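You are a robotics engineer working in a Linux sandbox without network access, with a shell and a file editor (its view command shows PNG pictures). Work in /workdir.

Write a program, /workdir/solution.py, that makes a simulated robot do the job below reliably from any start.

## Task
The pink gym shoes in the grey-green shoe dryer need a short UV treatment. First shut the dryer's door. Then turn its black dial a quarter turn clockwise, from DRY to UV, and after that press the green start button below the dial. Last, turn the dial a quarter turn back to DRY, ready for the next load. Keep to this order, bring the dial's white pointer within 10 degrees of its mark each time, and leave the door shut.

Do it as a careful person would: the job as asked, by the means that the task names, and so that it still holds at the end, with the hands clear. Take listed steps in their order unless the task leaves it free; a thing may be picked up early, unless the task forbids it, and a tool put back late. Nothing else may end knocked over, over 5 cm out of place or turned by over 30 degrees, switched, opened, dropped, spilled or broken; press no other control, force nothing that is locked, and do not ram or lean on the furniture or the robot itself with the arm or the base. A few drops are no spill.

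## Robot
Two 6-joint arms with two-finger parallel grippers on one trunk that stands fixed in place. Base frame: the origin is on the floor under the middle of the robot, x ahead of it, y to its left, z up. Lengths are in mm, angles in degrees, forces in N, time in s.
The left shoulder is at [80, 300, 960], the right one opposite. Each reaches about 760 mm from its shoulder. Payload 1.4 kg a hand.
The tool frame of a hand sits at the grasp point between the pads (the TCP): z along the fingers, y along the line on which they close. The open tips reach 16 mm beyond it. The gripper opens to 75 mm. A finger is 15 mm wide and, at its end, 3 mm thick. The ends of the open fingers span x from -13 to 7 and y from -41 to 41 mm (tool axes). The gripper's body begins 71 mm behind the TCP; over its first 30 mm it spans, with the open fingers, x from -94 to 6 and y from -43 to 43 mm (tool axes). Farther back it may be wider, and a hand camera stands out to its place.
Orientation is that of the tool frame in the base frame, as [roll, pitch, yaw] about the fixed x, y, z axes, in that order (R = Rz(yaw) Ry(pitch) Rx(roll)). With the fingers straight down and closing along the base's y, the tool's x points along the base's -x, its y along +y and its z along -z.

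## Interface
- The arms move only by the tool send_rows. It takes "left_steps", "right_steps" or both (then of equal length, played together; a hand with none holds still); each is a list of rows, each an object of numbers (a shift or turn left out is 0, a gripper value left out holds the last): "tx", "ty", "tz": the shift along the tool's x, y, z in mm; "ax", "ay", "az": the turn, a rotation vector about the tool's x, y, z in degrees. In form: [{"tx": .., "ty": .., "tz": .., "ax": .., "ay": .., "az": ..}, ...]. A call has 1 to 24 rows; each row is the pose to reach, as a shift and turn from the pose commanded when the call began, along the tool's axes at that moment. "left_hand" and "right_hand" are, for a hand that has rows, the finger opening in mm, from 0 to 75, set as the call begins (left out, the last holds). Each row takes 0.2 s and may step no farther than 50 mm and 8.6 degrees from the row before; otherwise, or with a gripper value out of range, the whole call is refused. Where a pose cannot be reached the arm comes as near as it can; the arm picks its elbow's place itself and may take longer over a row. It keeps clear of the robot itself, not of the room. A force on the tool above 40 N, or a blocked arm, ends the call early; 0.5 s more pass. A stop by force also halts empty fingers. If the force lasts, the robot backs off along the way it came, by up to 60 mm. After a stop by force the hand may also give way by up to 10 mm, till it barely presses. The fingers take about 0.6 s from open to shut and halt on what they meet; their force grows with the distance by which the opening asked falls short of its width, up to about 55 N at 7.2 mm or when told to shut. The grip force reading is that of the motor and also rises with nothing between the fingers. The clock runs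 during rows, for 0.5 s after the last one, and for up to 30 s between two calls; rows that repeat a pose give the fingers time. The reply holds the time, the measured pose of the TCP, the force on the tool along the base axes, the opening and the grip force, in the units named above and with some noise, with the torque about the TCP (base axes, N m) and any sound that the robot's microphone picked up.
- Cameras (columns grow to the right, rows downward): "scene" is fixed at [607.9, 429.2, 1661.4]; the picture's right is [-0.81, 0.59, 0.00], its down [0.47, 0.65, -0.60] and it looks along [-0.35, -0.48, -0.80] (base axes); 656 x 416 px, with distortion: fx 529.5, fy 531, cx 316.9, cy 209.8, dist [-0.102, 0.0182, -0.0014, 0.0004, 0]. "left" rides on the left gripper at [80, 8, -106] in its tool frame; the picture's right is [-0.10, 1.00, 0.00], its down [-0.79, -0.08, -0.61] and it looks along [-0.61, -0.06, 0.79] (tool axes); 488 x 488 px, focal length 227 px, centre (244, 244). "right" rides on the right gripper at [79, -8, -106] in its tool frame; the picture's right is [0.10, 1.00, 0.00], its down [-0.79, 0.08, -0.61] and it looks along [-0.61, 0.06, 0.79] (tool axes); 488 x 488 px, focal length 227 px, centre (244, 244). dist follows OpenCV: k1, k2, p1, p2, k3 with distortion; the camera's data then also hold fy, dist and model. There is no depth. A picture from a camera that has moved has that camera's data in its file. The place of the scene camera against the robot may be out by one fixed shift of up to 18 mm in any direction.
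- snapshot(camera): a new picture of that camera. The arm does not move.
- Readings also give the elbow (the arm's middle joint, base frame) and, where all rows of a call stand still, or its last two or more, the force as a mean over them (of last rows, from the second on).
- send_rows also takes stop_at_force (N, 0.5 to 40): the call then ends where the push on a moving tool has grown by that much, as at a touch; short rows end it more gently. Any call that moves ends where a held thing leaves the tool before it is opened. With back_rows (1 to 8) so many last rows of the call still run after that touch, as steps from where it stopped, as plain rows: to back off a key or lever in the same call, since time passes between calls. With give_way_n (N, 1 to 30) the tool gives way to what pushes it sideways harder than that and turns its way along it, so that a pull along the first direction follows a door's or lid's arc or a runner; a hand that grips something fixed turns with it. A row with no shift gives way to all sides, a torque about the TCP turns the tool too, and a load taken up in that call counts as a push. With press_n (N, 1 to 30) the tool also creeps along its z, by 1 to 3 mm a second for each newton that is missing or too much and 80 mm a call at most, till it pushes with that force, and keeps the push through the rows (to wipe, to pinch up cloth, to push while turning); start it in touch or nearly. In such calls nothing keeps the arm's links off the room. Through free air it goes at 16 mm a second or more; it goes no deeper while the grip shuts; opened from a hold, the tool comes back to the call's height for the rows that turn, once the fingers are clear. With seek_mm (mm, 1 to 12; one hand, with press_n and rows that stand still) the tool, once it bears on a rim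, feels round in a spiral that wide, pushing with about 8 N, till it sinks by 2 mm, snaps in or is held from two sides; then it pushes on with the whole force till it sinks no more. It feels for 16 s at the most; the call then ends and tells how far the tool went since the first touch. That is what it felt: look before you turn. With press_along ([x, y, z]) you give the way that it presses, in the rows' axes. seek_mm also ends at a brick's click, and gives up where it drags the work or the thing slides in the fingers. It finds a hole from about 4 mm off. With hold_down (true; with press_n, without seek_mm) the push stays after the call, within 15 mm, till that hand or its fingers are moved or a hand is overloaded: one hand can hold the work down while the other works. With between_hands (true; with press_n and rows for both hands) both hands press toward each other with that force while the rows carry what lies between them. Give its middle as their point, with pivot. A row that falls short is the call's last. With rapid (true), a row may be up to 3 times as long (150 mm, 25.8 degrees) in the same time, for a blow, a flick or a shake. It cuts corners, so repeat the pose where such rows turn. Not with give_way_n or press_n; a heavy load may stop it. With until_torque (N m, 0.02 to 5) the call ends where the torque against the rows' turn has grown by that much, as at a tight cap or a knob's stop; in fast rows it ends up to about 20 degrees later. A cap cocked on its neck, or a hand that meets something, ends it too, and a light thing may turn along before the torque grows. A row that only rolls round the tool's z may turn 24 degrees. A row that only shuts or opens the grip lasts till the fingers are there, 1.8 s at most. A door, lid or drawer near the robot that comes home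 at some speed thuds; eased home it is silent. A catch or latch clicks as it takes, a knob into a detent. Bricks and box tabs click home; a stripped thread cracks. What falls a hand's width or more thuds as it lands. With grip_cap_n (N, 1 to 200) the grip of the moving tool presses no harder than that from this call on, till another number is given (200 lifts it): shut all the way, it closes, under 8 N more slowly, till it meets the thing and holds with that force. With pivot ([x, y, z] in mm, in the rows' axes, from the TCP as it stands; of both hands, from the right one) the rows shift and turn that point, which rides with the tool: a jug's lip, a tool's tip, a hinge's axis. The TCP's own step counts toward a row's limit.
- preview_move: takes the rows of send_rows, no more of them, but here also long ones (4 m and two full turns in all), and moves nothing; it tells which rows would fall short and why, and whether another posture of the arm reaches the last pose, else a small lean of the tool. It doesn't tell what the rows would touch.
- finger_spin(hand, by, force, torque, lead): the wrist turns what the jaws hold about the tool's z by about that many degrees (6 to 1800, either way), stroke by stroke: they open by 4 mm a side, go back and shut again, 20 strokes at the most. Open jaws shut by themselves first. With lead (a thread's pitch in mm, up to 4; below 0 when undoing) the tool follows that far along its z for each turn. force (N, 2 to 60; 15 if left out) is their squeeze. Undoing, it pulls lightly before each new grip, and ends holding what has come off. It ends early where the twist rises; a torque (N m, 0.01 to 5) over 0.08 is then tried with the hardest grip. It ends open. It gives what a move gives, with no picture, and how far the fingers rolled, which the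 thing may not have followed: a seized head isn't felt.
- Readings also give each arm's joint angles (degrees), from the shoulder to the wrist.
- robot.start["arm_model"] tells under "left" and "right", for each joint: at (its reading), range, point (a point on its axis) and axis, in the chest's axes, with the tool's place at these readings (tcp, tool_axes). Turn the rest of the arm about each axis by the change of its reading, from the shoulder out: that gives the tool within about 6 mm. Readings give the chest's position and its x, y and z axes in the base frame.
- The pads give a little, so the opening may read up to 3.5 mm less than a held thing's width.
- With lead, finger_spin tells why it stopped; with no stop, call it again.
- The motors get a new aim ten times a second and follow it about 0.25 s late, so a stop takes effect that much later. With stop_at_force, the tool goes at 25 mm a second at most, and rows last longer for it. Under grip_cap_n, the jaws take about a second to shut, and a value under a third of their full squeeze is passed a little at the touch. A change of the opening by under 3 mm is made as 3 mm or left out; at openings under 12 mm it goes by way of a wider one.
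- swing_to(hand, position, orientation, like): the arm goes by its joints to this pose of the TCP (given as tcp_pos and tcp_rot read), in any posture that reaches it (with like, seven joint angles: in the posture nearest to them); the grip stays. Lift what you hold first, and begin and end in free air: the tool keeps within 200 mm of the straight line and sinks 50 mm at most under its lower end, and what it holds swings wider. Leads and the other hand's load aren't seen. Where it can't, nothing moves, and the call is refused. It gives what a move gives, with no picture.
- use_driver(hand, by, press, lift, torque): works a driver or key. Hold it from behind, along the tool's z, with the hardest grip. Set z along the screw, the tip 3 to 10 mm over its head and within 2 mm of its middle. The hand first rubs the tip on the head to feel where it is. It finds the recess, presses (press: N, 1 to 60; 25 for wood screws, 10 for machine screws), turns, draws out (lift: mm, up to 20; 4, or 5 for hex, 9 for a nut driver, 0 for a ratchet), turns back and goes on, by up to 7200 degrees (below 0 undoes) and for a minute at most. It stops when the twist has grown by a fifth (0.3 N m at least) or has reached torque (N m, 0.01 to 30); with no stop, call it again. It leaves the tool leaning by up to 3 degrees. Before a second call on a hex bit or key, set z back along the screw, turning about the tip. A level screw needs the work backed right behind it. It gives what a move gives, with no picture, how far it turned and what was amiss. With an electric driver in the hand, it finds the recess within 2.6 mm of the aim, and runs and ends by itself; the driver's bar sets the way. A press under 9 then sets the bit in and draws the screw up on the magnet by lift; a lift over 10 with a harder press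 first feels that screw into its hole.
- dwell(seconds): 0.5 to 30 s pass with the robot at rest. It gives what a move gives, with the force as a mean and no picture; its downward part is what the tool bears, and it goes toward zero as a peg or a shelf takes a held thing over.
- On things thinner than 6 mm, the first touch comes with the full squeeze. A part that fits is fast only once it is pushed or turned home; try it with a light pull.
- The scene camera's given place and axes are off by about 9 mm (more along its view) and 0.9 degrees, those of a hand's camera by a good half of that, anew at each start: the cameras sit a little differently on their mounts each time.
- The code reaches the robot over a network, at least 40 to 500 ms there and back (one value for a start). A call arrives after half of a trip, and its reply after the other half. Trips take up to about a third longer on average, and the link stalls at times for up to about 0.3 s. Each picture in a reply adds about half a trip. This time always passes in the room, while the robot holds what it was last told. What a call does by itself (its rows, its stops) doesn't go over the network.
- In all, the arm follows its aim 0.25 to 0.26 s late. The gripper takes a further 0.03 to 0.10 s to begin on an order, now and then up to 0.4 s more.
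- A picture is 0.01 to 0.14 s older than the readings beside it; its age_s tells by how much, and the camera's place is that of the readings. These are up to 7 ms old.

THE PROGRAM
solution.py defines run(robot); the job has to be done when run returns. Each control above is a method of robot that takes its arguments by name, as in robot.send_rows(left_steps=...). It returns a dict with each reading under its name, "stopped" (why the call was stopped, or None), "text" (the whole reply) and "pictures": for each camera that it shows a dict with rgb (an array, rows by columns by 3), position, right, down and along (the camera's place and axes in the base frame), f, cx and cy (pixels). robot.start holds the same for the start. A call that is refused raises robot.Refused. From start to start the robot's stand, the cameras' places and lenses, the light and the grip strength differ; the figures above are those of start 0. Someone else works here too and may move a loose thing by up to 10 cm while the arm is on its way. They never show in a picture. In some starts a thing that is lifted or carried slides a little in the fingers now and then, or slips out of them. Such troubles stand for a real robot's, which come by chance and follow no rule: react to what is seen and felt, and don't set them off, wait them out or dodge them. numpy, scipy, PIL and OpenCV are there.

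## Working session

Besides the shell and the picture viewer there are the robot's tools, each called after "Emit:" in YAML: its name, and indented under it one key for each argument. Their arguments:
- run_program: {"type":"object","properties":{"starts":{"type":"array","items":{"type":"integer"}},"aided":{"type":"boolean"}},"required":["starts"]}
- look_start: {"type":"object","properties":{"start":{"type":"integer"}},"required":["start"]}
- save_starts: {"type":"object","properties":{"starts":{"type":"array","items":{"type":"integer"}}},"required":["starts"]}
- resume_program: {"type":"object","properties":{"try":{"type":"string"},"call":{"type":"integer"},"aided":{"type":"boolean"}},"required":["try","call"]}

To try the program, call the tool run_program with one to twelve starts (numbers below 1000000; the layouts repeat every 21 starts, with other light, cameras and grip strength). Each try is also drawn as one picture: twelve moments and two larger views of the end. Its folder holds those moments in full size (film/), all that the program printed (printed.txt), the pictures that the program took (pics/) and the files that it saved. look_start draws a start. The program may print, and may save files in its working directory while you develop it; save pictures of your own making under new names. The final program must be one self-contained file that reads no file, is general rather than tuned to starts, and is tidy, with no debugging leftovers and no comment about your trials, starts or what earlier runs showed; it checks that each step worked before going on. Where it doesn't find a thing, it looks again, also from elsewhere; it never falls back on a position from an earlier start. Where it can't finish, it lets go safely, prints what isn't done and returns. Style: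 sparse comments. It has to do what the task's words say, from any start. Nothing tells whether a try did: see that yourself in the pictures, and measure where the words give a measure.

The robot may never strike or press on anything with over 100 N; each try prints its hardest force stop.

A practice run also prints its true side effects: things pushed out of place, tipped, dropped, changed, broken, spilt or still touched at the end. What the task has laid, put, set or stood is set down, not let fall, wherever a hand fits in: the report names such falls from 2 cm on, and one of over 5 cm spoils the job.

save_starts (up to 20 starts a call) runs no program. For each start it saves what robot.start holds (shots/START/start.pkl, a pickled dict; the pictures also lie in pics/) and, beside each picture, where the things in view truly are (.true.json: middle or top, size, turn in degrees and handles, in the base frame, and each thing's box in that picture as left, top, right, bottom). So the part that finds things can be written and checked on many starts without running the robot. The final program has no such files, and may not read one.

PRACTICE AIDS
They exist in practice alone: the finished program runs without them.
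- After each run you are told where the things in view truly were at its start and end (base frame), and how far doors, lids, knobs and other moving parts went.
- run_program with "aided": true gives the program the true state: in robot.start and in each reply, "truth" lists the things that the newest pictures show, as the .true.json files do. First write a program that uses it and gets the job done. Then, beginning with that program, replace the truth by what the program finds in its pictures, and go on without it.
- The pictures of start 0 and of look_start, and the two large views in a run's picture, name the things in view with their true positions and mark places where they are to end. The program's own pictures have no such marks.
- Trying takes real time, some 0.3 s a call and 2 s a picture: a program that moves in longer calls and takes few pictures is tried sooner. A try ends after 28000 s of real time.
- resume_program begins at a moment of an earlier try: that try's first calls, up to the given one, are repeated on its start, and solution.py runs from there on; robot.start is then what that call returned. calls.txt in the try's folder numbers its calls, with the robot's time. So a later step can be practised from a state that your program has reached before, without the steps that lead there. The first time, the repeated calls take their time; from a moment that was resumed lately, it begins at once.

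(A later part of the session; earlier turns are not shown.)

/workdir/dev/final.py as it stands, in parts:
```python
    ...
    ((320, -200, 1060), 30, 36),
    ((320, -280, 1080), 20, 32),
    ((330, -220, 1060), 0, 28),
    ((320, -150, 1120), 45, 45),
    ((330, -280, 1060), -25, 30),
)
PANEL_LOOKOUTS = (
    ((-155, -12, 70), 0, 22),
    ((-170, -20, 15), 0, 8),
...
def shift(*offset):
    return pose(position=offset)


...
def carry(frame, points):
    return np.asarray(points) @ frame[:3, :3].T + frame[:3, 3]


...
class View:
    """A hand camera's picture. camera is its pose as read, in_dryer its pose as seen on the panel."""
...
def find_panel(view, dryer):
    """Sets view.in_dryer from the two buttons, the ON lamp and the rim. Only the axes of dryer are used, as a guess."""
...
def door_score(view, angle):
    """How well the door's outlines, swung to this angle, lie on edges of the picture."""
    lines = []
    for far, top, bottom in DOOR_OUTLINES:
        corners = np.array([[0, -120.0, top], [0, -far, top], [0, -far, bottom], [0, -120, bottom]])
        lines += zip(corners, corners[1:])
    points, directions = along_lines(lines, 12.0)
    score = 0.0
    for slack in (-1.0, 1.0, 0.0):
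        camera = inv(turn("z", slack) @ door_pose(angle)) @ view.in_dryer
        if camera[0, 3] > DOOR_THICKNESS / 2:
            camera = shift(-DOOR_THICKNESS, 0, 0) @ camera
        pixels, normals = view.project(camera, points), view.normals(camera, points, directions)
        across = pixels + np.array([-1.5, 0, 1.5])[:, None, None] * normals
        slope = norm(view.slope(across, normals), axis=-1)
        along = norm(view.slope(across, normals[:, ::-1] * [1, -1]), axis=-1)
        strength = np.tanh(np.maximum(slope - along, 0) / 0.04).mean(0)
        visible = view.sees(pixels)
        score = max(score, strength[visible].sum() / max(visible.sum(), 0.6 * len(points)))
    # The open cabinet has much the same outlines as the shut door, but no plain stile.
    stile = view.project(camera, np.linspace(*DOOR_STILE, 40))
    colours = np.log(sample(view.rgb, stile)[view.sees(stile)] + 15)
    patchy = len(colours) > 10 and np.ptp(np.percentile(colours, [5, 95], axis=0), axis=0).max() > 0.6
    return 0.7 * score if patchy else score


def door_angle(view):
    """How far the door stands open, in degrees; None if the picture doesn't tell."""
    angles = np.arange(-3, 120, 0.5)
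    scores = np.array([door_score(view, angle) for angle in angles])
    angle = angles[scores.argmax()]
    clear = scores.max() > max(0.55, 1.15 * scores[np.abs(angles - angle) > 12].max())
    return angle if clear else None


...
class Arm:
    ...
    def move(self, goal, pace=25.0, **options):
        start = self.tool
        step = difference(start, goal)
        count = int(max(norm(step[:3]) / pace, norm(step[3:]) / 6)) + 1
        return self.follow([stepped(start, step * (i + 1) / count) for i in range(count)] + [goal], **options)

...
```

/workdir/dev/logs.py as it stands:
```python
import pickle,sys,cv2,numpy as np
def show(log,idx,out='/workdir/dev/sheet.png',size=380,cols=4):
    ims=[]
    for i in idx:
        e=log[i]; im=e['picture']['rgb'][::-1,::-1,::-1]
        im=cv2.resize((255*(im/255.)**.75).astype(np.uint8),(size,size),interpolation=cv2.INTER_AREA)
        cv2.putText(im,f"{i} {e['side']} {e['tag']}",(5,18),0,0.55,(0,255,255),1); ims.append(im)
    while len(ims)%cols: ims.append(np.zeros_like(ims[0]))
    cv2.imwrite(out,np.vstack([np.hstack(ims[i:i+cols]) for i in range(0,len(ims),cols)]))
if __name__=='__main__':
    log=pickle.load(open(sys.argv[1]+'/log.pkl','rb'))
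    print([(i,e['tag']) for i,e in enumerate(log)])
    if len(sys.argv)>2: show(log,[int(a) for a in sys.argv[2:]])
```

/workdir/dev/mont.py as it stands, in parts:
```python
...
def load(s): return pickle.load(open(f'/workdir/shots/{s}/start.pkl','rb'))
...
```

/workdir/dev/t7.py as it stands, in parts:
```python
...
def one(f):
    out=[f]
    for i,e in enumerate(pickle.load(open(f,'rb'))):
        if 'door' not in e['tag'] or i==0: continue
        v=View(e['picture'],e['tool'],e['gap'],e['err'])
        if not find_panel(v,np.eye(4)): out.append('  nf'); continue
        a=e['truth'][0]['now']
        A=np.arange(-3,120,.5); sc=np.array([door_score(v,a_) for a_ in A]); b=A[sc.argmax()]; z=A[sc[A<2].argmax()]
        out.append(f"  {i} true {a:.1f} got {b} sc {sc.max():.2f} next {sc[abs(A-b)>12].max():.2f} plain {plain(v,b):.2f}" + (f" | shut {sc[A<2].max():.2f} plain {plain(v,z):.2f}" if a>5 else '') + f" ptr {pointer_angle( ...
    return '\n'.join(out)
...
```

```bash
cd /workdir && grep -E "SEE|READ" runs/009_start21/trace.txt | head -12; python dev/logs.py runs/009_start21 1 2 3 4 5 6 > /dev/null; cat > dev/t11.py <<'E'
from final import *
import pickle
log=pickle.load(open('runs/009_start21/log.pkl','rb'))
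for i in (1,2,4):
    e=log[i]; v=View(e['picture'],e['tool'],e['gap'],e['err']); find_panel(v,np.eye(4))
    print(i,e['truth'][0]['now'],[(a,round(float(door_score(v,a)),2)) for a in (45,48,50,51,52,54,56,58,59,60,61,62,64)])
E
python dev/t11.py
```

```text
SEE 1 _run/<module>/_run_code [ 612.5 -164.1  938.9    0.9   -1.3    0.6] [ 609.8 -166.1  928. ] [3.9 5.4 3. ]
READ door_angle 61.0
SEE 2 _run/<module>/_run_code [ 612.1 -168.7  940.1   -0.4   -1.4    0.1] [ 609.  -167.7  931.2] [3.9 5.4 3. ]
READ door_angle 51.0
SEE 3 _run/<module>/_run_code [ 609.8 -163.3  936.8    0.9   -0.4    0.5] [ 609.1 -165.   933.1] 
READ door_angle None
SEE 4 _run/<module>/_run_code [ 613.4 -158.9  935.6    1.5   -1.3    0.8] [ 608.9 -164.2  924.9] 
READ door_angle 61.5
SEE 5 _run/<module>/_run_code [ 609.  -167.6  934.8    1.    -0.4   -0.1] [ 608.3 -169.5  931.3] 
READ door_angle None
SEE 6 observe_door/_run [ 612.2 -163.9  938.9    0.7   -1.2    0.6] [ 609.8 -165.4  929.1] 
READ door_angle 61.0
1 60.0 [(45, 0.29), (48, 0.33), (50, 0.36), (51, 0.38), (52, 0.36), (54, 0.38), (56, 0.46), (58, 0.53), (59, 0.62), (60, 0.74), (61, 0.87), (62, 0.76), (64, 0.57)]
2 60.0 [(45, 0.35), (48, 0.61), (50, 0.65), (51, 0.66), (52, 0.62), (54, 0.55), (56, 0.48), (58, 0.47), (59, 0.51), (60, 0.54), (61, 0.57), (62, 0.54), (64, 0.46)]
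4 60.0 [(45, 0.18), (48, 0.24), (50, 0.23), (51, 0.23), (52, 0.26), (54, 0.24), (56, 0.22), (58, 0.37), (59, 0.59), (60, 0.74), (61, 0.79), (62, 0.71), (64, 0.6)]
```

View /workdir/dev/sheet.png

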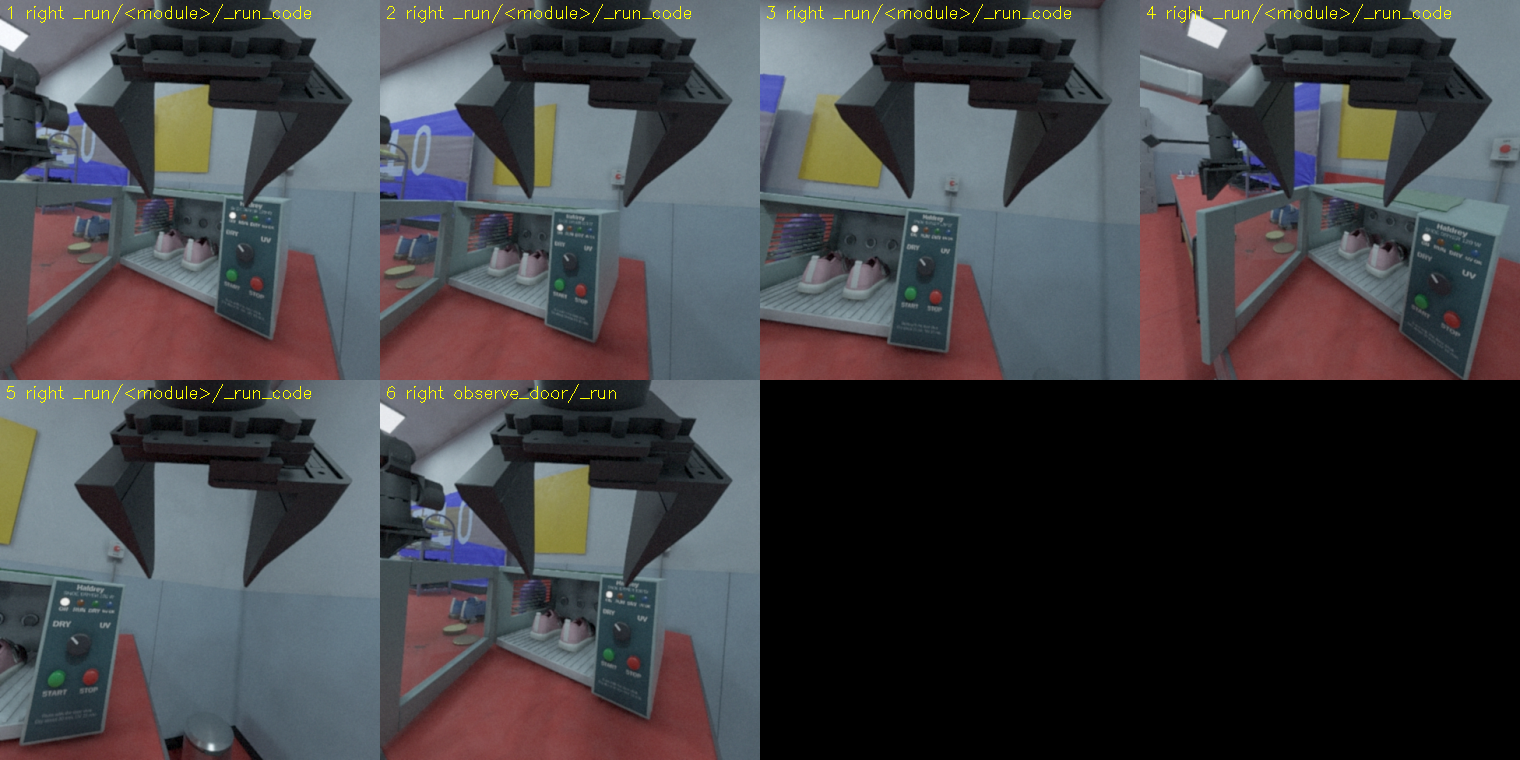

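```bash
cd /workdir && python - <<'E'
s=open('dev/final.py').read()
def rep(a,b):
    global s
    assert s.count(a)==1,(s.count(a),a)
    s=s.replace(a,b)
rep('0.6 * len(points)','0.8 * len(points)')
rep('''    ((320, -280, 1080), 20, 32),
    ((330, -220, 1060), 0, 28),
    ((320, -150, 1120), 45, 45),
    ((330, -280, 1060), -25, 30),
''','''    ((320, -150, 1120), 45, 45),
    ((320, -280, 1080), 32, 34),
    ((330, -220, 1060), 10, 28),
    ((330, -280, 1060), -15, 30),
''')
open('dev/final.py','w').write(s)
E
python dev/t11.py; OMP_NUM_THREADS=1 timeout 550 python dev/t7.py 'runs/00[68]_*' > dev/door.txt; awk '/true/{d=$5-$3; if(d<0)d=-d; if(d>md)md=d; if(ms==""||$7<ms)ms=$7; r=$7/$9; if(mr==""||r<mr)mr=r; n++} END{print n,"max err",md,"min score",ms,"min ratio",mr}' dev/door.txt; grep -c nf dev/door.txt; sort -k7 -n dev/door.txt | grep true | head -5 | cut -c1-70
```

```text
1 60.0 [(45, 0.29), (48, 0.33), (50, 0.36), (51, 0.38), (52, 0.36), (54, 0.38), (56, 0.46), (58, 0.53), (59, 0.62), (60, 0.73), (61, 0.85), (62, 0.74), (64, 0.55)]
2 60.0 [(45, 0.35), (48, 0.58), (50, 0.54), (51, 0.51), (52, 0.46), (54, 0.41), (56, 0.36), (58, 0.35), (59, 0.38), (60, 0.41), (61, 0.43), (62, 0.4), (64, 0.35)]
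4 60.0 [(45, 0.18), (48, 0.24), (50, 0.23), (51, 0.23), (52, 0.26), (54, 0.24), (56, 0.22), (58, 0.37), (59, 0.59), (60, 0.74), (61, 0.79), (62, 0.71), (64, 0.6)]
 max err  min score  min ratio 
0multiprocessing.pool.RemoteTraceback: 
"""
Traceback (most recent call last):
  File "/workdir/dev/t7.py", line 17, in one
    a=e['truth'][0]['now']
      ~~~~~~~~~~^^^
TypeError: 'NoneType' object is not subscriptable
"""

The above exception was the direct cause of the following exception:

Traceback (most recent call last):
  File "/workdir/dev/t7.py", line 22, in <module>
    with Pool(4) as p: print('\n'.join(p.map(one,sorted(glob.glob(sys.argv[1]+'/log.pkl')))))
                                       ~~~~~^^^^^^^^^^^^^^^^^^^^^^^^^^^^^^^^^^^^^^^^^^^^^^^
TypeError: 'NoneType' object is not subscriptable
```

```bash
cd /workdir && sed -i "s/a=e\['truth'\]\[0\]\['now'\]/a=e['truth'][0]['now'] if e['truth'] else None/; s/b=A\[sc.argmax()\];/b=A[sc.argmax()]; a=b if a is None else a;/" dev/t7.py && OMP_NUM_THREADS=1 timeout 550 python dev/t7.py 'runs/00[68]_*' > dev/door.txt; awk '/true/{d=$5-$3; if(d<0)d=-d; if(d>md)md=d; if(ms==""||$7<ms)ms=$7; r=$7/$9; if(mr==""||r<mr)mr=r; n++} END{print n,"max err",md,"min score",ms,"min ratio",mr}' dev/door.txt; grep -c nf dev/door.txt; grep true dev/door.txt | sort -k7 -n | head -6 | cut -c1-70
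```

```text
119 max err 1.5 min score 0.74 min ratio 1.65957
0
  2 true 19.7 got 19.5 sc 0.74 next 0.34 plain 0.13 | shut 0.34 plain 
  2 true 20.0 got 20.0 sc 0.74 next 0.36 plain 0.14 | shut 0.36 plain 
  2 true 20.5 got 20.5 sc 0.74 next 0.35 plain 0.13 | shut 0.35 plain 
  2 true 15.5 got 15.5 sc 0.75 next 0.36 plain 0.17 | shut 0.36 plain 
  1 true 60.5 got 60.5 sc 0.76 next 0.45 plain 0.15 | shut 0.45 plain 
  2 true 20.0 got 20.0 sc 0.76 next 0.35 plain 0.14 | shut 0.35 plain 
```

```bash
cd /workdir && sed -i 's/max(0.55, 1.15 \*/max(0.6, 1.15 */' dev/final.py && awk 'length>120{print FILENAME": "FNR": "length}' dev/final.py; python -m pyflakes dev/final.py 2>&1 | head; sed -n '1,55p' dev/final.py; sed -n '/^def door_score/,$p' dev/final.py
```

```text
python3.13: No module named pyflakes
"""Shuts the shoe dryer, turns its dial to UV, presses START and turns the dial back to DRY.

The joint readings are off by millimetres and degrees, so every move near the dryer is
aimed by the right hand's camera, which sees the control panel and its own fingers.
"""
import cv2
import numpy as np
from numpy.linalg import inv, norm
from scipy.optimize import least_squares
from scipy.spatial.transform import Rotation

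# The dryer's shape in its own frame (mm): origin where the dial's axis meets the panel,
# x into the panel, y to the left, z up.
PLATE = np.array([[0, 58.2, 108.8], [0, -58.2, 108.8], [0, -58.2, -164.6], [0, 58.2, -164.6]])
GREEN = np.array([-6.0, 27.0, -64.0])
RED = np.array([-6.0, -27.0, -64.0])
BUTTON_RADIUS, BUTTON_HEIGHT = 12.5, 13.0
ON_LAMP = np.array([-1.0, 38.4, 70.3])
RUN_LAMP = np.array([-1.0, 12.8, 70.3])
UV_OK_LAMP = np.array([-1.0, -38.4, 70.3])
DIAL_WIDTH, DIAL_HEIGHT = 40.0, 23.0
DRY, UV = -45.0, 45.0  # degrees clockwise from straight up
HINGE = (1.0, 473.0, 0.0)
DOOR_THICKNESS = 22.0
DOOR_OUTLINES = ((408, 116, -172), (343, 74, -130))  # frame and window: far side from the hinge, top, bottom
DOOR_STILE = np.array([[0, -395.0, 95], [0, -395, -151]])  # the middle line of the frame's free side
SHUT = 2.5  # degrees; the catch takes the door from farther out
PUSH_RADIUS, PUSH_HEIGHT = 210.0, 90.0  # on the door's top rail
TREATMENT_SECONDS = 600  # as printed on the panel

# A finger's outline as its camera sees it, in tool axes; y counts from the pad.
FINGER = np.array([[-40, 0, -30], [-5.5, 0, 16.3], [5, 0, 16], [5, 1.7, 15.8], [5, 6.8, -10.4], [5, 16, -32]])
FINGER_ROOT = np.array([[5, 32, -62], [-75, 0, -75]])
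TIP = 16.0
OPEN, ROUND_DIAL = 75.0, 68.0  # finger openings; the second keeps clear of the buttons
LEFT_ARM_FOOT = np.array([60.0, 300.0])

# Places to look from, as position, yaw and dip: first close to the robot, then in the dryer's frame.
LOOKOUTS = (
    ((320, -200, 1060), 30, 36),
    ((320, -150, 1120), 45, 45),
    ((320, -280, 1080), 32, 34),
    ((330, -220, 1060), 10, 28),
    ((330, -280, 1060), -15, 30),
)
PANEL_LOOKOUTS = (
    ((-155, -12, 70), 0, 22),
    ((-170, -20, 15), 0, 8),
    ((-210, -20, 70), 0, 15),
    ((-125, 0, 0), 0, 12),
    ((-150, 25, 100), -8, 30),
)
LEFT_REST = ((320, 310, 1130), 0, 35)


def door_score(view, angle):
    """How well the door's outlines, swung to this angle, lie on edges of the picture."""
    lines = []
    for far, top, bottom in DOOR_OUTLINES:
        corners = np.array([[0, -120.0, top], [0, -far, top], [0, -far, bottom], [0, -120, bottom]])
        lines += zip(corners, corners[1:])
    points, directions = along_lines(lines, 12.0)
    score = 0.0
    for slack in (-1.0, 1.0, 0.0):
        camera = inv(turn("z", slack) @ door_pose(angle)) @ view.in_dryer
        if camera[0, 3] > DOOR_THICKNESS / 2:
            camera = shift(-DOOR_THICKNESS, 0, 0) @ camera
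        pixels, normals = view.project(camera, points), view.normals(camera, points, directions)
        across = pixels + np.array([-1.5, 0, 1.5])[:, None, None] * normals
        slope = norm(view.slope(across, normals), axis=-1)
        along = norm(view.slope(across, normals[:, ::-1] * [1, -1]), axis=-1)
        strength = np.tanh(np.maximum(slope - along, 0) / 0.04).mean(0)
        visible = view.sees(pixels)
        score = max(score, strength[visible].sum() / max(visible.sum(), 0.8 * len(points)))
    # The open cabinet has much the same outlines as the shut door, but no plain stile.
    stile = view.project(camera, np.linspace(*DOOR_STILE, 40))
    colours = np.log(sample(view.rgb, stile)[view.sees(stile)] + 15)
    patchy = len(colours) > 10 and np.ptp(np.percentile(colours, [5, 95], axis=0), axis=0).max() > 0.6
    return 0.7 * score if patchy else score


def door_angle(view):
    """How far the door stands open, in degrees; None if the picture doesn't tell."""
    angles = np.arange(-3, 120, 0.5)
    scores = np.array([door_score(view, angle) for angle in angles])
    angle = angles[scores.argmax()]
    clear = scores.max() > max(0.6, 1.15 * scores[np.abs(angles - angle) > 12].max())
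    return angle if clear else None


def pointer_angle(view):
    """The direction of the dial's white stripe, clockwise from up; None if it isn't seen."""
    face = view.disc(np.array([-DIAL_HEIGHT, 0, 0]), DIAL_WIDTH / 2 - 2.5)
    if face is None:
        return None
    points, grey = face
    floor, peak = np.median(grey), grey.max()
    if peak < 1.3 * floor + 5:
        return None
    weights = np.maximum(grey - (floor + peak) / 2, 0)
    middle = np.average(points, 0, weights)
    spread, axes = np.linalg.eigh(np.cov(points.T, aweights=weights))
    axis = axes[:, 1] * np.sign(axes[:, 1] @ middle)
    is_stripe = spread[1] > 3 * spread[0] and 7 < norm(middle) < 15 and axis @ unit(middle) > 0.95
    return heading(axis[::-1]) if is_stripe else None


def lamps_lit(view):
    """Whether RUN and UV OK shine, judged against the ON lamp; None if one is hidden."""
    discs = [view.disc(lamp, 4.0) for lamp in (ON_LAMP, RUN_LAMP, UV_OK_LAMP)]
    if any(disc is None for disc in discs):
        return None
    on, running, finished = (np.median(grey) for _, grey in discs)
    return running > 0.55 * on, finished > 0.55 * on


class Arm:
    def __init__(self, robot, side):
        self.robot, self.side, self.reply = robot, side, robot.start
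        self.mount_error = np.zeros(3)

    @property
    def tool(self):
        rotation = Rotation.from_euler("xyz", self.reply[self.side + "_tcp_rot"], degrees=True)
        return pose(rotation.as_matrix(), self.reply[self.side + "_tcp_pos"])

    @property
    def gap(self):
        return self.reply[self.side + "_finger_gap"]

    def follow(self, path, gap=None, **options):
        """Runs through the poses; False if a stop ended that early."""
        if gap is not None:
            options[self.side + "_hand"] = gap
        start = self.tool
        for i in range(0, len(path), 24):
            steps = [difference(start, goal).tolist() for goal in path[i:i + 24]]
            options[self.side + "_steps"] = [dict(zip(("tx", "ty", "tz", "ax", "ay", "az"), s)) for s in steps]
            self.reply = self.robot.send_rows(**options)
            if self.reply["stopped"]:
                return False
            start = path[i:i + 24][-1]
        return True

    def move(self, goal, pace=25.0, **options):
        start = self.tool
        step = difference(start, goal)
        count = int(max(norm(step[:3]) / pace, norm(step[3:]) / 6)) + 1
        return self.follow([stepped(start, step * (i + 1) / count) for i in range(count)] + [goal], **options)

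    def travel(self, goal, **options):
        """A move through free air, where any stop means that something is in the way."""
        if not self.move(goal, **options):
            raise Unfinished(f"the {self.side} arm was stopped on its way: {self.reply['stopped']}")

    def is_at(self, goal, tolerance):
        miss = difference(self.tool, goal)
        return norm(miss[:3]) < tolerance and norm(miss[3:]) < min(tolerance, 8.0)

    def settle(self, goal, tolerance, **options):
        """Asks again for what the soft joints have left of a move."""
        for _ in range(4):
            if not self.is_at(goal, tolerance):
                self.move(goal, pace=8.0, **options)
        return self.is_at(goal, tolerance)

    def set_gap(self, gap, **options):
        self.follow([self.tool] * 4, gap=gap, **options)

    def back_off(self, distance):
        """Draws back in growing steps and a little upward, as the hand sinks when the arm reverses."""
        start = shift(0, 0, 5) @ self.tool
        for back in (3, 7, 14, distance):
            self.move(start @ shift(0, 0, -back), pace=15.0)

    def look(self):
        picture = self.robot.snapshot(camera=self.side)["pictures"][self.side]
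        return View(picture, self.tool, self.gap, self.mount_error)


class Job:
    def __init__(self, robot):
        self.robot = robot
        self.left, self.right = Arm(robot, "left"), Arm(robot, "right")
        self.dryer = np.eye(4)  # its pose in the right arm's readings, true near the last picture's place
        self.upright_dryer = None  # the same with the tilt of those readings taken out
        self.calibrated = False

    def see_panel(self):
        view = self.right.look()
        if not self.calibrated:
            error = fit_mount(view)
            if error is None:
                return None
            self.right.mount_error, self.calibrated = error, True
            view = self.right.look()
        if not find_panel(view, self.dryer):
            return None
        self.dryer = view.camera @ inv(view.in_dryer)
        facing = turn("z", heading(self.dryer[:3, 0]))
        self.upright_dryer = shift(*view.camera[:3, 3]) @ facing @ shift(*-view.in_dryer[:3, 3])
        return view

    def observe(self, read, places, what):
        """Looks from one place after another until read gets an answer from the picture."""
        for place in places:
            if not self.right.is_at(place, 30.0) or self.right.gap < OPEN - 3:
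                self.right.travel(place, gap=OPEN)
                self.right.settle(place, 15.0)
            view = self.see_panel()
            answer = read(view) if view else None
            if answer is not None:
                return answer
        raise Unfinished(f"{what} could not be seen")

    def observe_door(self):
        return self.observe(door_angle, [hand_pose(*lookout) for lookout in LOOKOUTS], "the dryer with its door")

    def observe_panel(self, read, what):
        return self.observe(read, [self.dryer @ hand_pose(*lookout) for lookout in PANEL_LOOKOUTS], what)

    def approach(self, goal, standoffs, tolerance):
        """Closes in on a pose in the dryer's frame, aiming each step by a new picture.

        The steps only go forward, since friction throws the hand off wherever a joint reverses.
        """
        for standoff in standoffs:
            if not self.see_panel() and not self.see_panel():
                return False
            place = self.dryer @ shift(-standoff, 0, 0) @ goal
            self.right.move(place, pace=8.0, stop_at_force=20)
        return self.right.settle(place, tolerance, stop_at_force=20)

    def shut_door(self):
        angle = self.observe_door()
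        for lower in (0, 15, 30):
            if angle > SHUT:
                self.push_door(angle, PUSH_HEIGHT - lower)
                angle = self.observe_door()
        if angle > SHUT:
            raise Unfinished("the door does not stay shut")

    def push_door(self, angle, height):
        """The left fingertips follow the door's arc on its top rail while the right camera watches."""
        dryer = self.upright_dryer

        def on_rail(angle, clearance=0.0):
            door = dryer @ door_pose(angle)
            tip = carry(door, [-clearance, -PUSH_RADIUS, height])
            reach = tip[:2] - LEFT_ARM_FOOT
            yaw = (heading(door[:3, 0]) + heading(reach)) / 2
            return tip_pose(tip, yaw, np.interp(norm(reach), (350, 700), (25, 3)))

        ready = on_rail(angle, clearance=100.0)
        self.left.travel(hand_pose(*LEFT_REST), gap=0, grip_cap_n=25)
        self.left.travel(shift(0, 0, 110) @ ready)
        self.left.travel(ready, pace=15.0)
        self.left.travel(on_rail(angle, clearance=40.0), pace=15.0)
        lead = min(angle, 18.0)
        path = [on_rail(angle, clearance) for clearance in spaced(40, 0, 8)]
        self.left.follow(path + [on_rail(a) for a in spaced(angle, lead, 2.5)])
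        for _ in range(5):
            view = self.see_panel()
            rest = door_angle(view) if view else None
            if rest is not None and rest <= SHUT:
                break
            along = carry(inv(dryer @ door_pose(0)) @ self.left.tool, [0, 0, TIP])
            lead = np.degrees(np.arctan2(-along[0], -along[1]))
            end = max(lead - (8.0 if rest is None else rest), -15.0)
            if not self.left.follow([on_rail(a) for a in spaced(lead, end, 1.2)], stop_at_force=15) and rest is None:
                break
        self.left.back_off(70)
        self.left.travel(shift(0, 0, 60) @ self.left.tool @ shift(0, 0, -60))
        self.left.travel(hand_pose(*LEFT_REST))

    def set_dial(self, mark):
        for attempt in range(5):
            miss = mark - self.observe_panel(pointer_angle, "the dial's pointer")
            if abs(miss) < (4 if attempt < 3 else 8):
                return
            if attempt < 4:
                self.turn_dial(miss + 2 * np.sign(miss))
        raise Unfinished(f"the pointer stays {abs(miss):.0f} degrees off its mark")

    def turn_dial(self, degrees):
        grasp = hand_pose((-DIAL_HEIGHT - 1, 0, 0), roll=-degrees / 2) @ shift(1.5, 0, 0)
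        self.right.travel(self.dryer @ shift(-62, 0, 0) @ grasp, gap=ROUND_DIAL)
        if self.approach(grasp, (48, 36, 25), 6.0) and self.approach(grasp, (16, 8, 0), 3.5):
            self.right.set_gap(0, grip_cap_n=25)
            if abs(self.right.gap - DIAL_WIDTH) < 5:
                held = inv(self.dryer) @ self.right.tool
                path = [self.dryer @ turn("x", a) @ held for a in spaced(0, degrees, 5)]
                self.right.follow(path + path[-1:])
            self.right.set_gap(ROUND_DIAL)
        self.right.back_off(45)

    def press_start(self):
        touch = tip_pose((-BUTTON_HEIGHT, GREEN[1], GREEN[2]), dip=10)
        for _ in range(3):
            self.right.travel(self.dryer @ shift(-70, 0, 0) @ touch, gap=0)
            if self.approach(touch, (56, 42, 30, 19), 5.0):
                self.push_button(self.dryer @ touch)
            self.right.back_off(60)
            if any(self.observe_panel(lamps_lit, "the lamps")):
                return
        raise Unfinished("the dryer does not start")

    def push_button(self, touch):
        """Goes on in short steps till the button clicks, at most as far as the panel."""
        for _ in range(9):
            depth = difference(touch, self.right.tool)[2]
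            if depth > BUTTON_HEIGHT - 3:
                return
            self.right.move(touch @ shift(0, 0, depth + np.clip(-depth - 2, 3, 8)), pace=4.0, stop_at_force=20)
            if "click" in self.right.reply["text"]:
                return

    def await_treatment(self):
        deadline = self.right.reply["clock"] + TREATMENT_SECONDS
        pause = 3.0
        while self.right.reply["clock"] < deadline:
            running, finished = self.observe_panel(lamps_lit, "the lamps")
            if finished:
                return
            if not running:
                raise Unfinished("the dryer stopped without showing UV OK")
            self.right.reply = self.robot.dwell(seconds=pause)
            pause = min(1.5 * pause, 30.0)
        raise Unfinished("the UV treatment does not end")

    def let_go(self):
        try:
            if self.right.gap > DIAL_WIDTH / 2:
                self.right.set_gap(ROUND_DIAL)
            for arm in (self.right, self.left):
                if arm.tool[0, 3] > 400:
                    arm.back_off(70)
        except self.robot.Refused as refusal:
            print(f"The hands could not be drawn back: {refusal}")


def run(robot):
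    job = Job(robot)
    steps = [
        ("shut the door", job.shut_door),
        ("turn the dial to UV", lambda: job.set_dial(UV)),
        ("press START", job.press_start),
        ("wait for UV OK", job.await_treatment),
        ("turn the dial back to DRY", lambda: job.set_dial(DRY)),
        ("draw back and see that the door is still shut", job.shut_door),
    ]
    for i, (_, step) in enumerate(steps):
        try:
            step()
        except (Unfinished, robot.Refused) as trouble:
            job.let_go()
            print(f"Stopped because {trouble}. Not done: {'; '.join(name for name, _ in steps[i:])}.")
            return
    print("Done: door shut, UV treatment run, dial back on DRY.")
```

```bash
cd /workdir && cat > dev/t12.py <<'E'
from final import *
import pickle,glob
for f in sorted(glob.glob('runs/008*/log.pkl'))[:6]:
    M=[]
    for e in pickle.load(open(f,'rb')):
        p=e['picture']; M.append(carry(inv(e['tool']),p['position']))
    M=np.array(M); print(f,np.median(M,0).round(1),np.abs(M-np.median(M,0)).max(0).round(1),(M[0]-np.median(M,0)).round(1))
E
python dev/t12.py; cp dev/final.py solution.py; python -c "import ast;ast.parse(open('/workdir/solution.py').read())"
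```

```text
runs/008_start100/log.pkl [  80.1   -7.5 -105.7] [1.  1.3 0.7] [-0.1  0.   0.2]
runs/008_start101/log.pkl [  80.2   -7.2 -106.2] [0.9 1.1 1. ] [-0.1 -0.   0.7]
runs/008_start102/log.pkl [  80.4   -8.5 -106.2] [1.  1.2 0.4] [0.  0.3 0. ]
runs/008_start103/log.pkl [  80.3   -8.4 -106. ] [0.9 1.1 0.4] [0.1 0.1 0.1]
runs/008_start104/log.pkl [  80.2   -7.7 -106.5] [1.  0.9 0.7] [0.3 0.5 0.6]
runs/008_start105/log.pkl [  80.1   -7.9 -105.6] [0.6 1.1 0.5] [-0.3 -0.1  0.2]
```

Emit:
run_program:
  starts: [2100,2101,2102,2103,2104,2105,2106,2107,2108,2109,2110,2111]

```text
start 2100: the program ran to its end; ended at 127 s after 90 calls; force stops 0; side effects: none; picture: runs/010_start2100/film.png
truly, at the start (base frame, mm): shoe dryer door middle [427.0, 183.0, 896.0], turned to 60.0 degrees (shut 0.0, open 115.0); shoe dryer programme dial middle [593.0, -175.0, 924.0], turned to 0.0 degrees (shut 0.0, open 90.0); shoe dryer start button middle [602.0, -148.0, 860.0], slid to -0.0 (shut 0.0, open 4.0); shoe dryer stop button middle [602.0, -202.0, 860.0], slid to -0.0 (shut 0.0, open 4.0); wax tin lid middle [595.0, 410.0, 744.0], turned -90.0 degrees; sponge middle [410.0, 630.0, 756.0]
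truly, at the end (base frame, mm): shoe dryer door middle [617.0, 84.0, 896.0], turned to -0.0 degrees (shut 0.0, open 115.0); shoe dryer programme dial middle [593.0, -175.0, 924.0], turned to 0.1 degrees (shut 0.0, open 90.0); shoe dryer start button middle [602.0, -148.0, 860.0], slid to -0.0 (shut 0.0, open 4.0); shoe dryer stop button middle [602.0, -202.0, 860.0], slid to -0.0 (shut 0.0, open 4.0)
truly, parts that move: shoe dryer door turns from 0 (shut) to 115 (open) degrees: 60 at the start, -0 to 60 on the way, -0 at the end; shoe dryer programme dial turns from 0 (shut) to 90 (open) degrees: 0 at the start, 0 to 90 on the way, 0.1 at the end; shoe dryer start button slides from 0 (shut) to 4 (open) mm: -0 at the start, -0 to 3.6 on the way, -0 at the end; shoe dryer stop button slides from 0 (shut) to 4 (open) mm: -0 at the start, -0 to -0 on the way, -0 at the end
Done: door shut, UV treatment run, dial back on DRY.

start 2101: the program ran to its end; ended at 130 s after 89 calls; force stops 0; side effects: none; picture: runs/010_start2101/film.png
truly, at the start (base frame, mm): shoe dryer door middle [577.0, 183.0, 896.0], turned to 60.0 degrees (shut 0.0, open 115.0); shoe dryer programme dial middle [743.0, -175.0, 924.0], turned to 0.0 degrees (shut 0.0, open 90.0); shoe dryer start button middle [752.0, -148.0, 860.0], slid to -0.0 (shut 0.0, open 4.0)
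truly, at the end (base frame, mm): shoe dryer door middle [767.0, 84.0, 896.0], turned to -0.0 degrees (shut 0.0, open 115.0); shoe dryer programme dial middle [743.0, -175.0, 924.0], turned to -0.0 degrees (shut 0.0, open 90.0); shoe dryer start button middle [752.0, -148.0, 860.0], slid to -0.0 (shut 0.0, open 4.0)
truly, parts that move: shoe dryer door turns from 0 (shut) to 115 (open) degrees: 60 at the start, -0 to 60 on the way, -0 at the end; shoe dryer programme dial turns from 0 (shut) to 90 (open) degrees: 0 at the start, 0 to 90 on the way, -0 at the end; shoe dryer start button slides from 0 (shut) to 4 (open) mm: -0 at the start, -0 to 2.4 on the way, -0 at the end; shoe dryer stop button slides from 0 (shut) to 4 (open) mm: -0 at the start, -0 to -0 on the way, -0 at the end
Done: door shut, UV treatment run, dial back on DRY.

start 2102: the program ran to its end; ended at 134 s after 90 calls; force stops 0; side effects: none; picture: runs/010_start2102/film.png
truly, at the start (base frame, mm): shoe dryer door middle [577.0, 233.0, 896.0], turned to 60.0 degrees (shut 0.0, open 115.0); shoe dryer programme dial middle [743.0, -125.0, 924.0], turned to 0.0 degrees (shut 0.0, open 90.0); shoe dryer start button middle [752.0, -98.0, 860.0], slid to -0.0 (shut 0.0, open 4.0); shoe dryer stop button middle [752.0, -152.0, 860.0], slid to -0.0 (shut 0.0, open 4.0); wax tin lid middle [745.0, 460.0, 744.0], turned -90.0 degrees; sponge middle [560.0, 680.0, 756.0]
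truly, at the end (base frame, mm): shoe dryer door middle [767.0, 134.0, 896.0], turned to -0.0 degrees (shut 0.0, open 115.0); shoe dryer programme dial middle [743.0, -125.0, 924.0], turned to -0.0 degrees (shut 0.0, open 90.0); shoe dryer start button middle [752.0, -98.0, 860.0], slid to -0.0 (shut 0.0, open 4.0)
truly, parts that move: shoe dryer door turns from 0 (shut) to 115 (open) degrees: 60 at the start, -0 to 60 on the way, -0 at the end; shoe dryer programme dial turns from 0 (shut) to 90 (open) degrees: 0 at the start, 0 to 90 on the way, -0 at the end; shoe dryer start button slides from 0 (shut) to 4 (open) mm: -0 at the start, -0 to 4 on the way, -0 at the end; shoe dryer stop button slides from 0 (shut) to 4 (open) mm: -0 at the start, -0 to -0 on the way, -0 at the end
Done: door shut, UV treatment run, dial back on DRY.

start 2103: the program ran to its end; ended at 137 s after 88 calls; force stops 0; side effects: none; picture: runs/010_start2103/film.png
truly, at the start (base frame, mm): shoe dryer door middle [427.0, 183.0, 896.0], turned to 60.0 degrees (shut 0.0, open 115.0); shoe dryer programme dial middle [593.0, -175.0, 924.0], turned to 0.0 degrees (shut 0.0, open 90.0); shoe dryer start button middle [602.0, -148.0, 860.0], slid to -0.0 (shut 0.0, open 4.0); shoe dryer stop button middle [602.0, -202.0, 860.0], slid to -0.0 (shut 0.0, open 4.0); wax tin lid middle [595.0, 410.0, 744.0], turned -90.0 degrees; sponge middle [410.0, 630.0, 756.0]
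truly, at the end (base frame, mm): shoe dryer door middle [617.0, 84.0, 896.0], turned to -0.0 degrees (shut 0.0, open 115.0); shoe dryer programme dial middle [593.0, -175.0, 924.0], turned to -0.0 degrees (shut 0.0, open 90.0); shoe dryer start button middle [602.0, -148.0, 860.0], slid to -0.0 (shut 0.0, open 4.0); shoe dryer stop button middle [602.0, -202.0, 860.0], slid to -0.0 (shut 0.0, open 4.0)
truly, parts that move: shoe dryer door turns from 0 (shut) to 115 (open) degrees: 60 at the start, -0 to 60 on the way, -0 at the end; shoe dryer programme dial turns from 0 (shut) to 90 (open) degrees: 0 at the start, 0 to 90 on the way, -0 at the end; shoe dryer start button slides from 0 (shut) to 4 (open) mm: -0 at the start, -0 to 4 on the way, -0 at the end; shoe dryer stop button slides from 0 (shut) to 4 (open) mm: -0 at the start, -0 to -0 on the way, -0 at the end
Done: door shut, UV treatment run, dial back on DRY.

start 2104: the program ran to its end; ended at 119 s after 90 calls; force stops 0; side effects: none; picture: runs/010_start2104/film.png
truly, at the start (base frame, mm): shoe dryer door middle [577.0, 183.0, 896.0], turned to 60.0 degrees (shut 0.0, open 115.0); shoe dryer programme dial middle [743.0, -175.0, 924.0], turned to 0.0 degrees (shut 0.0, open 90.0); shoe dryer start button middle [752.0, -148.0, 860.0], slid to -0.0 (shut 0.0, open 4.0)
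truly, at the end (base frame, mm): shoe dryer door middle [767.0, 84.0, 896.0], turned to -0.0 degrees (shut 0.0, open 115.0); shoe dryer programme dial middle [743.0, -175.0, 924.0], turned to -0.0 degrees (shut 0.0, open 90.0); shoe dryer start button middle [752.0, -148.0, 860.0], slid to -0.0 (shut 0.0, open 4.0)
truly, parts that move: shoe dryer door turns from 0 (shut) to 115 (open) degrees: 60 at the start, -0 to 60 on the way, -0 at the end; shoe dryer programme dial turns from 0 (shut) to 90 (open) degrees: 0 at the start, 0 to 90 on the way, -0 at the end; shoe dryer start button slides from 0 (shut) to 4 (open) mm: -0 at the start, -0 to 3.9 on the way, -0 at the end; shoe dryer stop button slides from 0 (shut) to 4 (open) mm: -0 at the start, -0 to -0 on the way, -0 at the end
Done: door shut, UV treatment run, dial back on DRY.

start 2105: the program ran to its end; ended at 133 s after 89 calls; force stops 0; side effects: none; picture: runs/010_start2105/film.png
truly, at the start (base frame, mm): shoe dryer door middle [577.0, 233.0, 896.0], turned to 60.0 degrees (shut 0.0, open 115.0); shoe dryer programme dial middle [743.0, -125.0, 924.0], turned to 0.0 degrees (shut 0.0, open 90.0); shoe dryer start button middle [752.0, -98.0, 860.0], slid to -0.0 (shut 0.0, open 4.0)
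truly, at the end (base frame, mm): shoe dryer door middle [767.0, 134.0, 896.0], turned to -0.0 degrees (shut 0.0, open 115.0); shoe dryer programme dial middle [743.0, -125.0, 924.0], turned to -0.0 degrees (shut 0.0, open 90.0); shoe dryer start button middle [752.0, -98.0, 860.0], slid to -0.0 (shut 0.0, open 4.0)
truly, parts that move: shoe dryer door turns from 0 (shut) to 115 (open) degrees: 60 at the start, -0 to 60 on the way, -0 at the end; shoe dryer programme dial turns from 0 (shut) to 90 (open) degrees: 0 at the start, 0 to 90 on the way, -0 at the end; shoe dryer start button slides from 0 (shut) to 4 (open) mm: -0 at the start, -0 to 3.2 on the way, -0 at the end; shoe dryer stop button slides from 0 (shut) to 4 (open) mm: -0 at the start, -0 to -0 on the way, -0 at the end
Done: door shut, UV treatment run, dial back on DRY.

start 2106: the program ran to its end; ended at 148 s after 87 calls; force stops 0; side effects: none; picture: runs/010_start2106/film.png
truly, at the start (base frame, mm): shoe dryer door middle [427.0, 183.0, 896.0], turned to 60.0 degrees (shut 0.0, open 115.0); shoe dryer programme dial middle [593.0, -175.0, 924.0], turned to 0.0 degrees (shut 0.0, open 90.0); shoe dryer start button middle [602.0, -148.0, 860.0], slid to -0.0 (shut 0.0, open 4.0); shoe dryer stop button middle [602.0, -202.0, 860.0], slid to -0.0 (shut 0.0, open 4.0); wax tin lid middle [595.0, 410.0, 744.0], turned -90.0 degrees; sponge middle [410.0, 630.0, 756.0]
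truly, at the end (base frame, mm): shoe dryer door middle [617.0, 84.0, 896.0], turned to -0.0 degrees (shut 0.0, open 115.0); shoe dryer programme dial middle [593.0, -175.0, 924.0], turned to -0.0 degrees (shut 0.0, open 90.0); shoe dryer start button middle [602.0, -148.0, 860.0], slid to -0.0 (shut 0.0, open 4.0); shoe dryer stop button middle [602.0, -202.0, 860.0], slid to -0.0 (shut 0.0, open 4.0)
truly, parts that move: shoe dryer door turns from 0 (shut) to 115 (open) degrees: 60 at the start, -0 to 60 on the way, -0 at the end; shoe dryer programme dial turns from 0 (shut) to 90 (open) degrees: 0 at the start, 0 to 90 on the way, -0 at the end; shoe dryer start button slides from 0 (shut) to 4 (open) mm: -0 at the start, -0 to 2.5 on the way, -0 at the end; shoe dryer stop button slides from 0 (shut) to 4 (open) mm: -0 at the start, -0 to -0 on the way, -0 at the end
Done: door shut, UV treatment run, dial back on DRY.

start 2107: the program ran to its end; ended at 147 s after 89 calls; force stops 0; side effects: none; picture: runs/010_start2107/film.png
truly, at the start (base frame, mm): shoe dryer door middle [577.0, 183.0, 896.0], turned to 60.0 degrees (shut 0.0, open 115.0); shoe dryer programme dial middle [743.0, -175.0, 924.0], turned to 0.0 degrees (shut 0.0, open 90.0); shoe dryer start button middle [752.0, -148.0, 860.0], slid to -0.0 (shut 0.0, open 4.0)
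truly, at the end (base frame, mm): shoe dryer door middle [767.0, 84.0, 896.0], turned to -0.0 degrees (shut 0.0, open 115.0); shoe dryer programme dial middle [743.0, -175.0, 924.0], turned to -0.0 degrees (shut 0.0, open 90.0); shoe dryer start button middle [752.0, -148.0, 860.0], slid to -0.0 (shut 0.0, open 4.0)
truly, parts that move: shoe dryer door turns from 0 (shut) to 115 (open) degrees: 60 at the start, -0 to 60 on the way, -0 at the end; shoe dryer programme dial turns from 0 (shut) to 90 (open) degrees: 0 at the start, 0 to 90 on the way, -0 at the end; shoe dryer start button slides from 0 (shut) to 4 (open) mm: -0 at the start, -0 to 2.8 on the way, -0 at the end; shoe dryer stop button slides from 0 (shut) to 4 (open) mm: -0 at the start, -0 to -0 on the way, -0 at the end
Done: door shut, UV treatment run, dial back on DRY.

start 2108: the program ran to its end; ended at 120 s after 89 calls; force stops 0; side effects: none; picture: runs/010_start2108/film.png
truly, at the start (base frame, mm): shoe dryer door middle [577.0, 233.0, 896.0], turned to 60.0 degrees (shut 0.0, open 115.0); shoe dryer programme dial middle [743.0, -125.0, 924.0], turned to 0.0 degrees (shut 0.0, open 90.0); shoe dryer start button middle [752.0, -98.0, 860.0], slid to -0.0 (shut 0.0, open 4.0); shoe dryer stop button middle [752.0, -152.0, 860.0], slid to -0.0 (shut 0.0, open 4.0); wax tin lid middle [745.0, 460.0, 744.0], turned -90.0 degrees; sponge middle [560.0, 680.0, 756.0]
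truly, at the end (base frame, mm): shoe dryer door middle [767.0, 134.0, 896.0], turned to -0.0 degrees (shut 0.0, open 115.0); shoe dryer programme dial middle [743.0, -125.0, 924.0], turned to -0.0 degrees (shut 0.0, open 90.0); shoe dryer start button middle [752.0, -98.0, 860.0], slid to -0.0 (shut 0.0, open 4.0)
truly, parts that move: shoe dryer door turns from 0 (shut) to 115 (open) degrees: 60 at the start, -0 to 60 on the way, -0 at the end; shoe dryer programme dial turns from 0 (shut) to 90 (open) degrees: 0 at the start, 0 to 90 on the way, -0 at the end; shoe dryer start button slides from 0 (shut) to 4 (open) mm: -0 at the start, -0 to 3.1 on the way, -0 at the end; shoe dryer stop button slides from 0 (shut) to 4 (open) mm: -0 at the start, -0 to -0 on the way, -0 at the end
Done: door shut, UV treatment run, dial back on DRY.

start 2109: the program ran to its end; ended at 137 s after 90 calls; force stops 0; side effects: none; picture: runs/010_start2109/film.png
truly, at the start (base frame, mm): shoe dryer door middle [577.0, 233.0, 896.0], turned to 60.0 degrees (shut 0.0, open 115.0); shoe dryer programme dial middle [743.0, -125.0, 924.0], turned to 0.0 degrees (shut 0.0, open 90.0); shoe dryer start button middle [752.0, -98.0, 860.0], slid to -0.0 (shut 0.0, open 4.0); shoe dryer stop button middle [752.0, -152.0, 860.0], slid to -0.0 (shut 0.0, open 4.0)
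truly, at the end (base frame, mm): shoe dryer door middle [767.0, 134.0, 896.0], turned to -0.0 degrees (shut 0.0, open 115.0); shoe dryer programme dial middle [743.0, -125.0, 924.0], turned to -0.0 degrees (shut 0.0, open 90.0); shoe dryer start button middle [752.0, -98.0, 860.0], slid to -0.0 (shut 0.0, open 4.0)
truly, parts that move: shoe dryer door turns from 0 (shut) to 115 (open) degrees: 60 at the start, -0 to 60 on the way, -0 at the end; shoe dryer programme dial turns from 0 (shut) to 90 (open) degrees: 0 at the start, 0 to 90 on the way, -0 at the end; shoe dryer start button slides from 0 (shut) to 4 (open) mm: -0 at the start, -0 to 4 on the way, -0 at the end; shoe dryer stop button slides from 0 (shut) to 4 (open) mm: -0 at the start, -0 to -0 on the way, -0 at the end
Done: door shut, UV treatment run, dial back on DRY.

start 2110: the program ran to its end; ended at 143 s after 90 calls; force stops 0; side effects: none; picture: runs/010_start2110/film.png
truly, at the start (base frame, mm): shoe dryer door middle [577.0, 233.0, 896.0], turned to 60.0 degrees (shut 0.0, open 115.0); shoe dryer programme dial middle [743.0, -125.0, 924.0], turned to 0.0 degrees (shut 0.0, open 90.0); shoe dryer start button middle [752.0, -98.0, 860.0], slid to -0.0 (shut 0.0, open 4.0)
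truly, at the end (base frame, mm): shoe dryer door middle [767.0, 134.0, 896.0], turned to -0.0 degrees (shut 0.0, open 115.0); shoe dryer programme dial middle [743.0, -125.0, 924.0], turned to 0.1 degrees (shut 0.0, open 90.0); shoe dryer start button middle [752.0, -98.0, 860.0], slid to -0.0 (shut 0.0, open 4.0)
truly, parts that move: shoe dryer door turns from 0 (shut) to 115 (open) degrees: 60 at the start, -0 to 60 on the way, -0 at the end; shoe dryer programme dial turns from 0 (shut) to 90 (open) degrees: 0 at the start, 0 to 90 on the way, 0.1 at the end; shoe dryer start button slides from 0 (shut) to 4 (open) mm: -0 at the start, -0 to 3.8 on the way, -0 at the end; shoe dryer stop button slides from 0 (shut) to 4 (open) mm: -0 at the start, -0 to -0 on the way, -0 at the end
Done: door shut, UV treatment run, dial back on DRY.

start 2111: the program ran to its end; ended at 134 s after 90 calls; force stops 0; side effects: none; picture: runs/010_start2111/film.png
truly, at the start (base frame, mm): shoe dryer door middle [577.0, 233.0, 896.0], turned to 60.0 degrees (shut 0.0, open 115.0); shoe dryer programme dial middle [743.0, -125.0, 924.0], turned to 0.0 degrees (shut 0.0, open 90.0); shoe dryer start button middle [752.0, -98.0, 860.0], slid to -0.0 (shut 0.0, open 4.0)
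truly, at the end (base frame, mm): shoe dryer door middle [767.0, 134.0, 896.0], turned to -0.0 degrees (shut 0.0, open 115.0); shoe dryer programme dial middle [743.0, -125.0, 924.0], turned to -0.0 degrees (shut 0.0, open 90.0); shoe dryer start button middle [752.0, -98.0, 860.0], slid to -0.0 (shut 0.0, open 4.0)
truly, parts that move: shoe dryer door turns from 0 (shut) to 115 (open) degrees: 60 at the start, -0 to 60 on the way, -0 at the end; shoe dryer programme dial turns from 0 (shut) to 90 (open) degrees: 0 at the start, 0 to 90 on the way, -0 at the end; shoe dryer start button slides from 0 (shut) to 4 (open) mm: -0 at the start, -0 to 4 on the way, -0 at the end; shoe dryer stop button slides from 0 (shut) to 4 (open) mm: -0 at the start, -0 to -0 on the way, -0 at the end
Done: door shut, UV treatment run, dial back on DRY.
```

```bash
cd /workdir && python - <<'E'
s=open('dev/final.py').read()
def rep(a,b):
    global s
    assert s.count(a)==1,(s.count(a),a)
    s=s.replace(a,b)
rep('''"""Goes on in short steps till the button clicks, at most as far as the panel."""''','''"""Goes on in short steps, at most as far as the panel, till the button clicks; then presses it home."""''')
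rep('''            if "click" in self.right.reply["text"]:
                return
''','''            if "click" in self.right.reply["text"]:
                self.right.move(self.right.tool @ shift(0, 0, 2), stop_at_force=20)
                return
''')
open('dev/final.py','w').write(s)
E
cp dev/final.py solution.py; awk 'length>120' solution.py; grep -nE "open\(|pickle|truth" solution.py; wc -l solution.py
```

```text
588 solution.py
```

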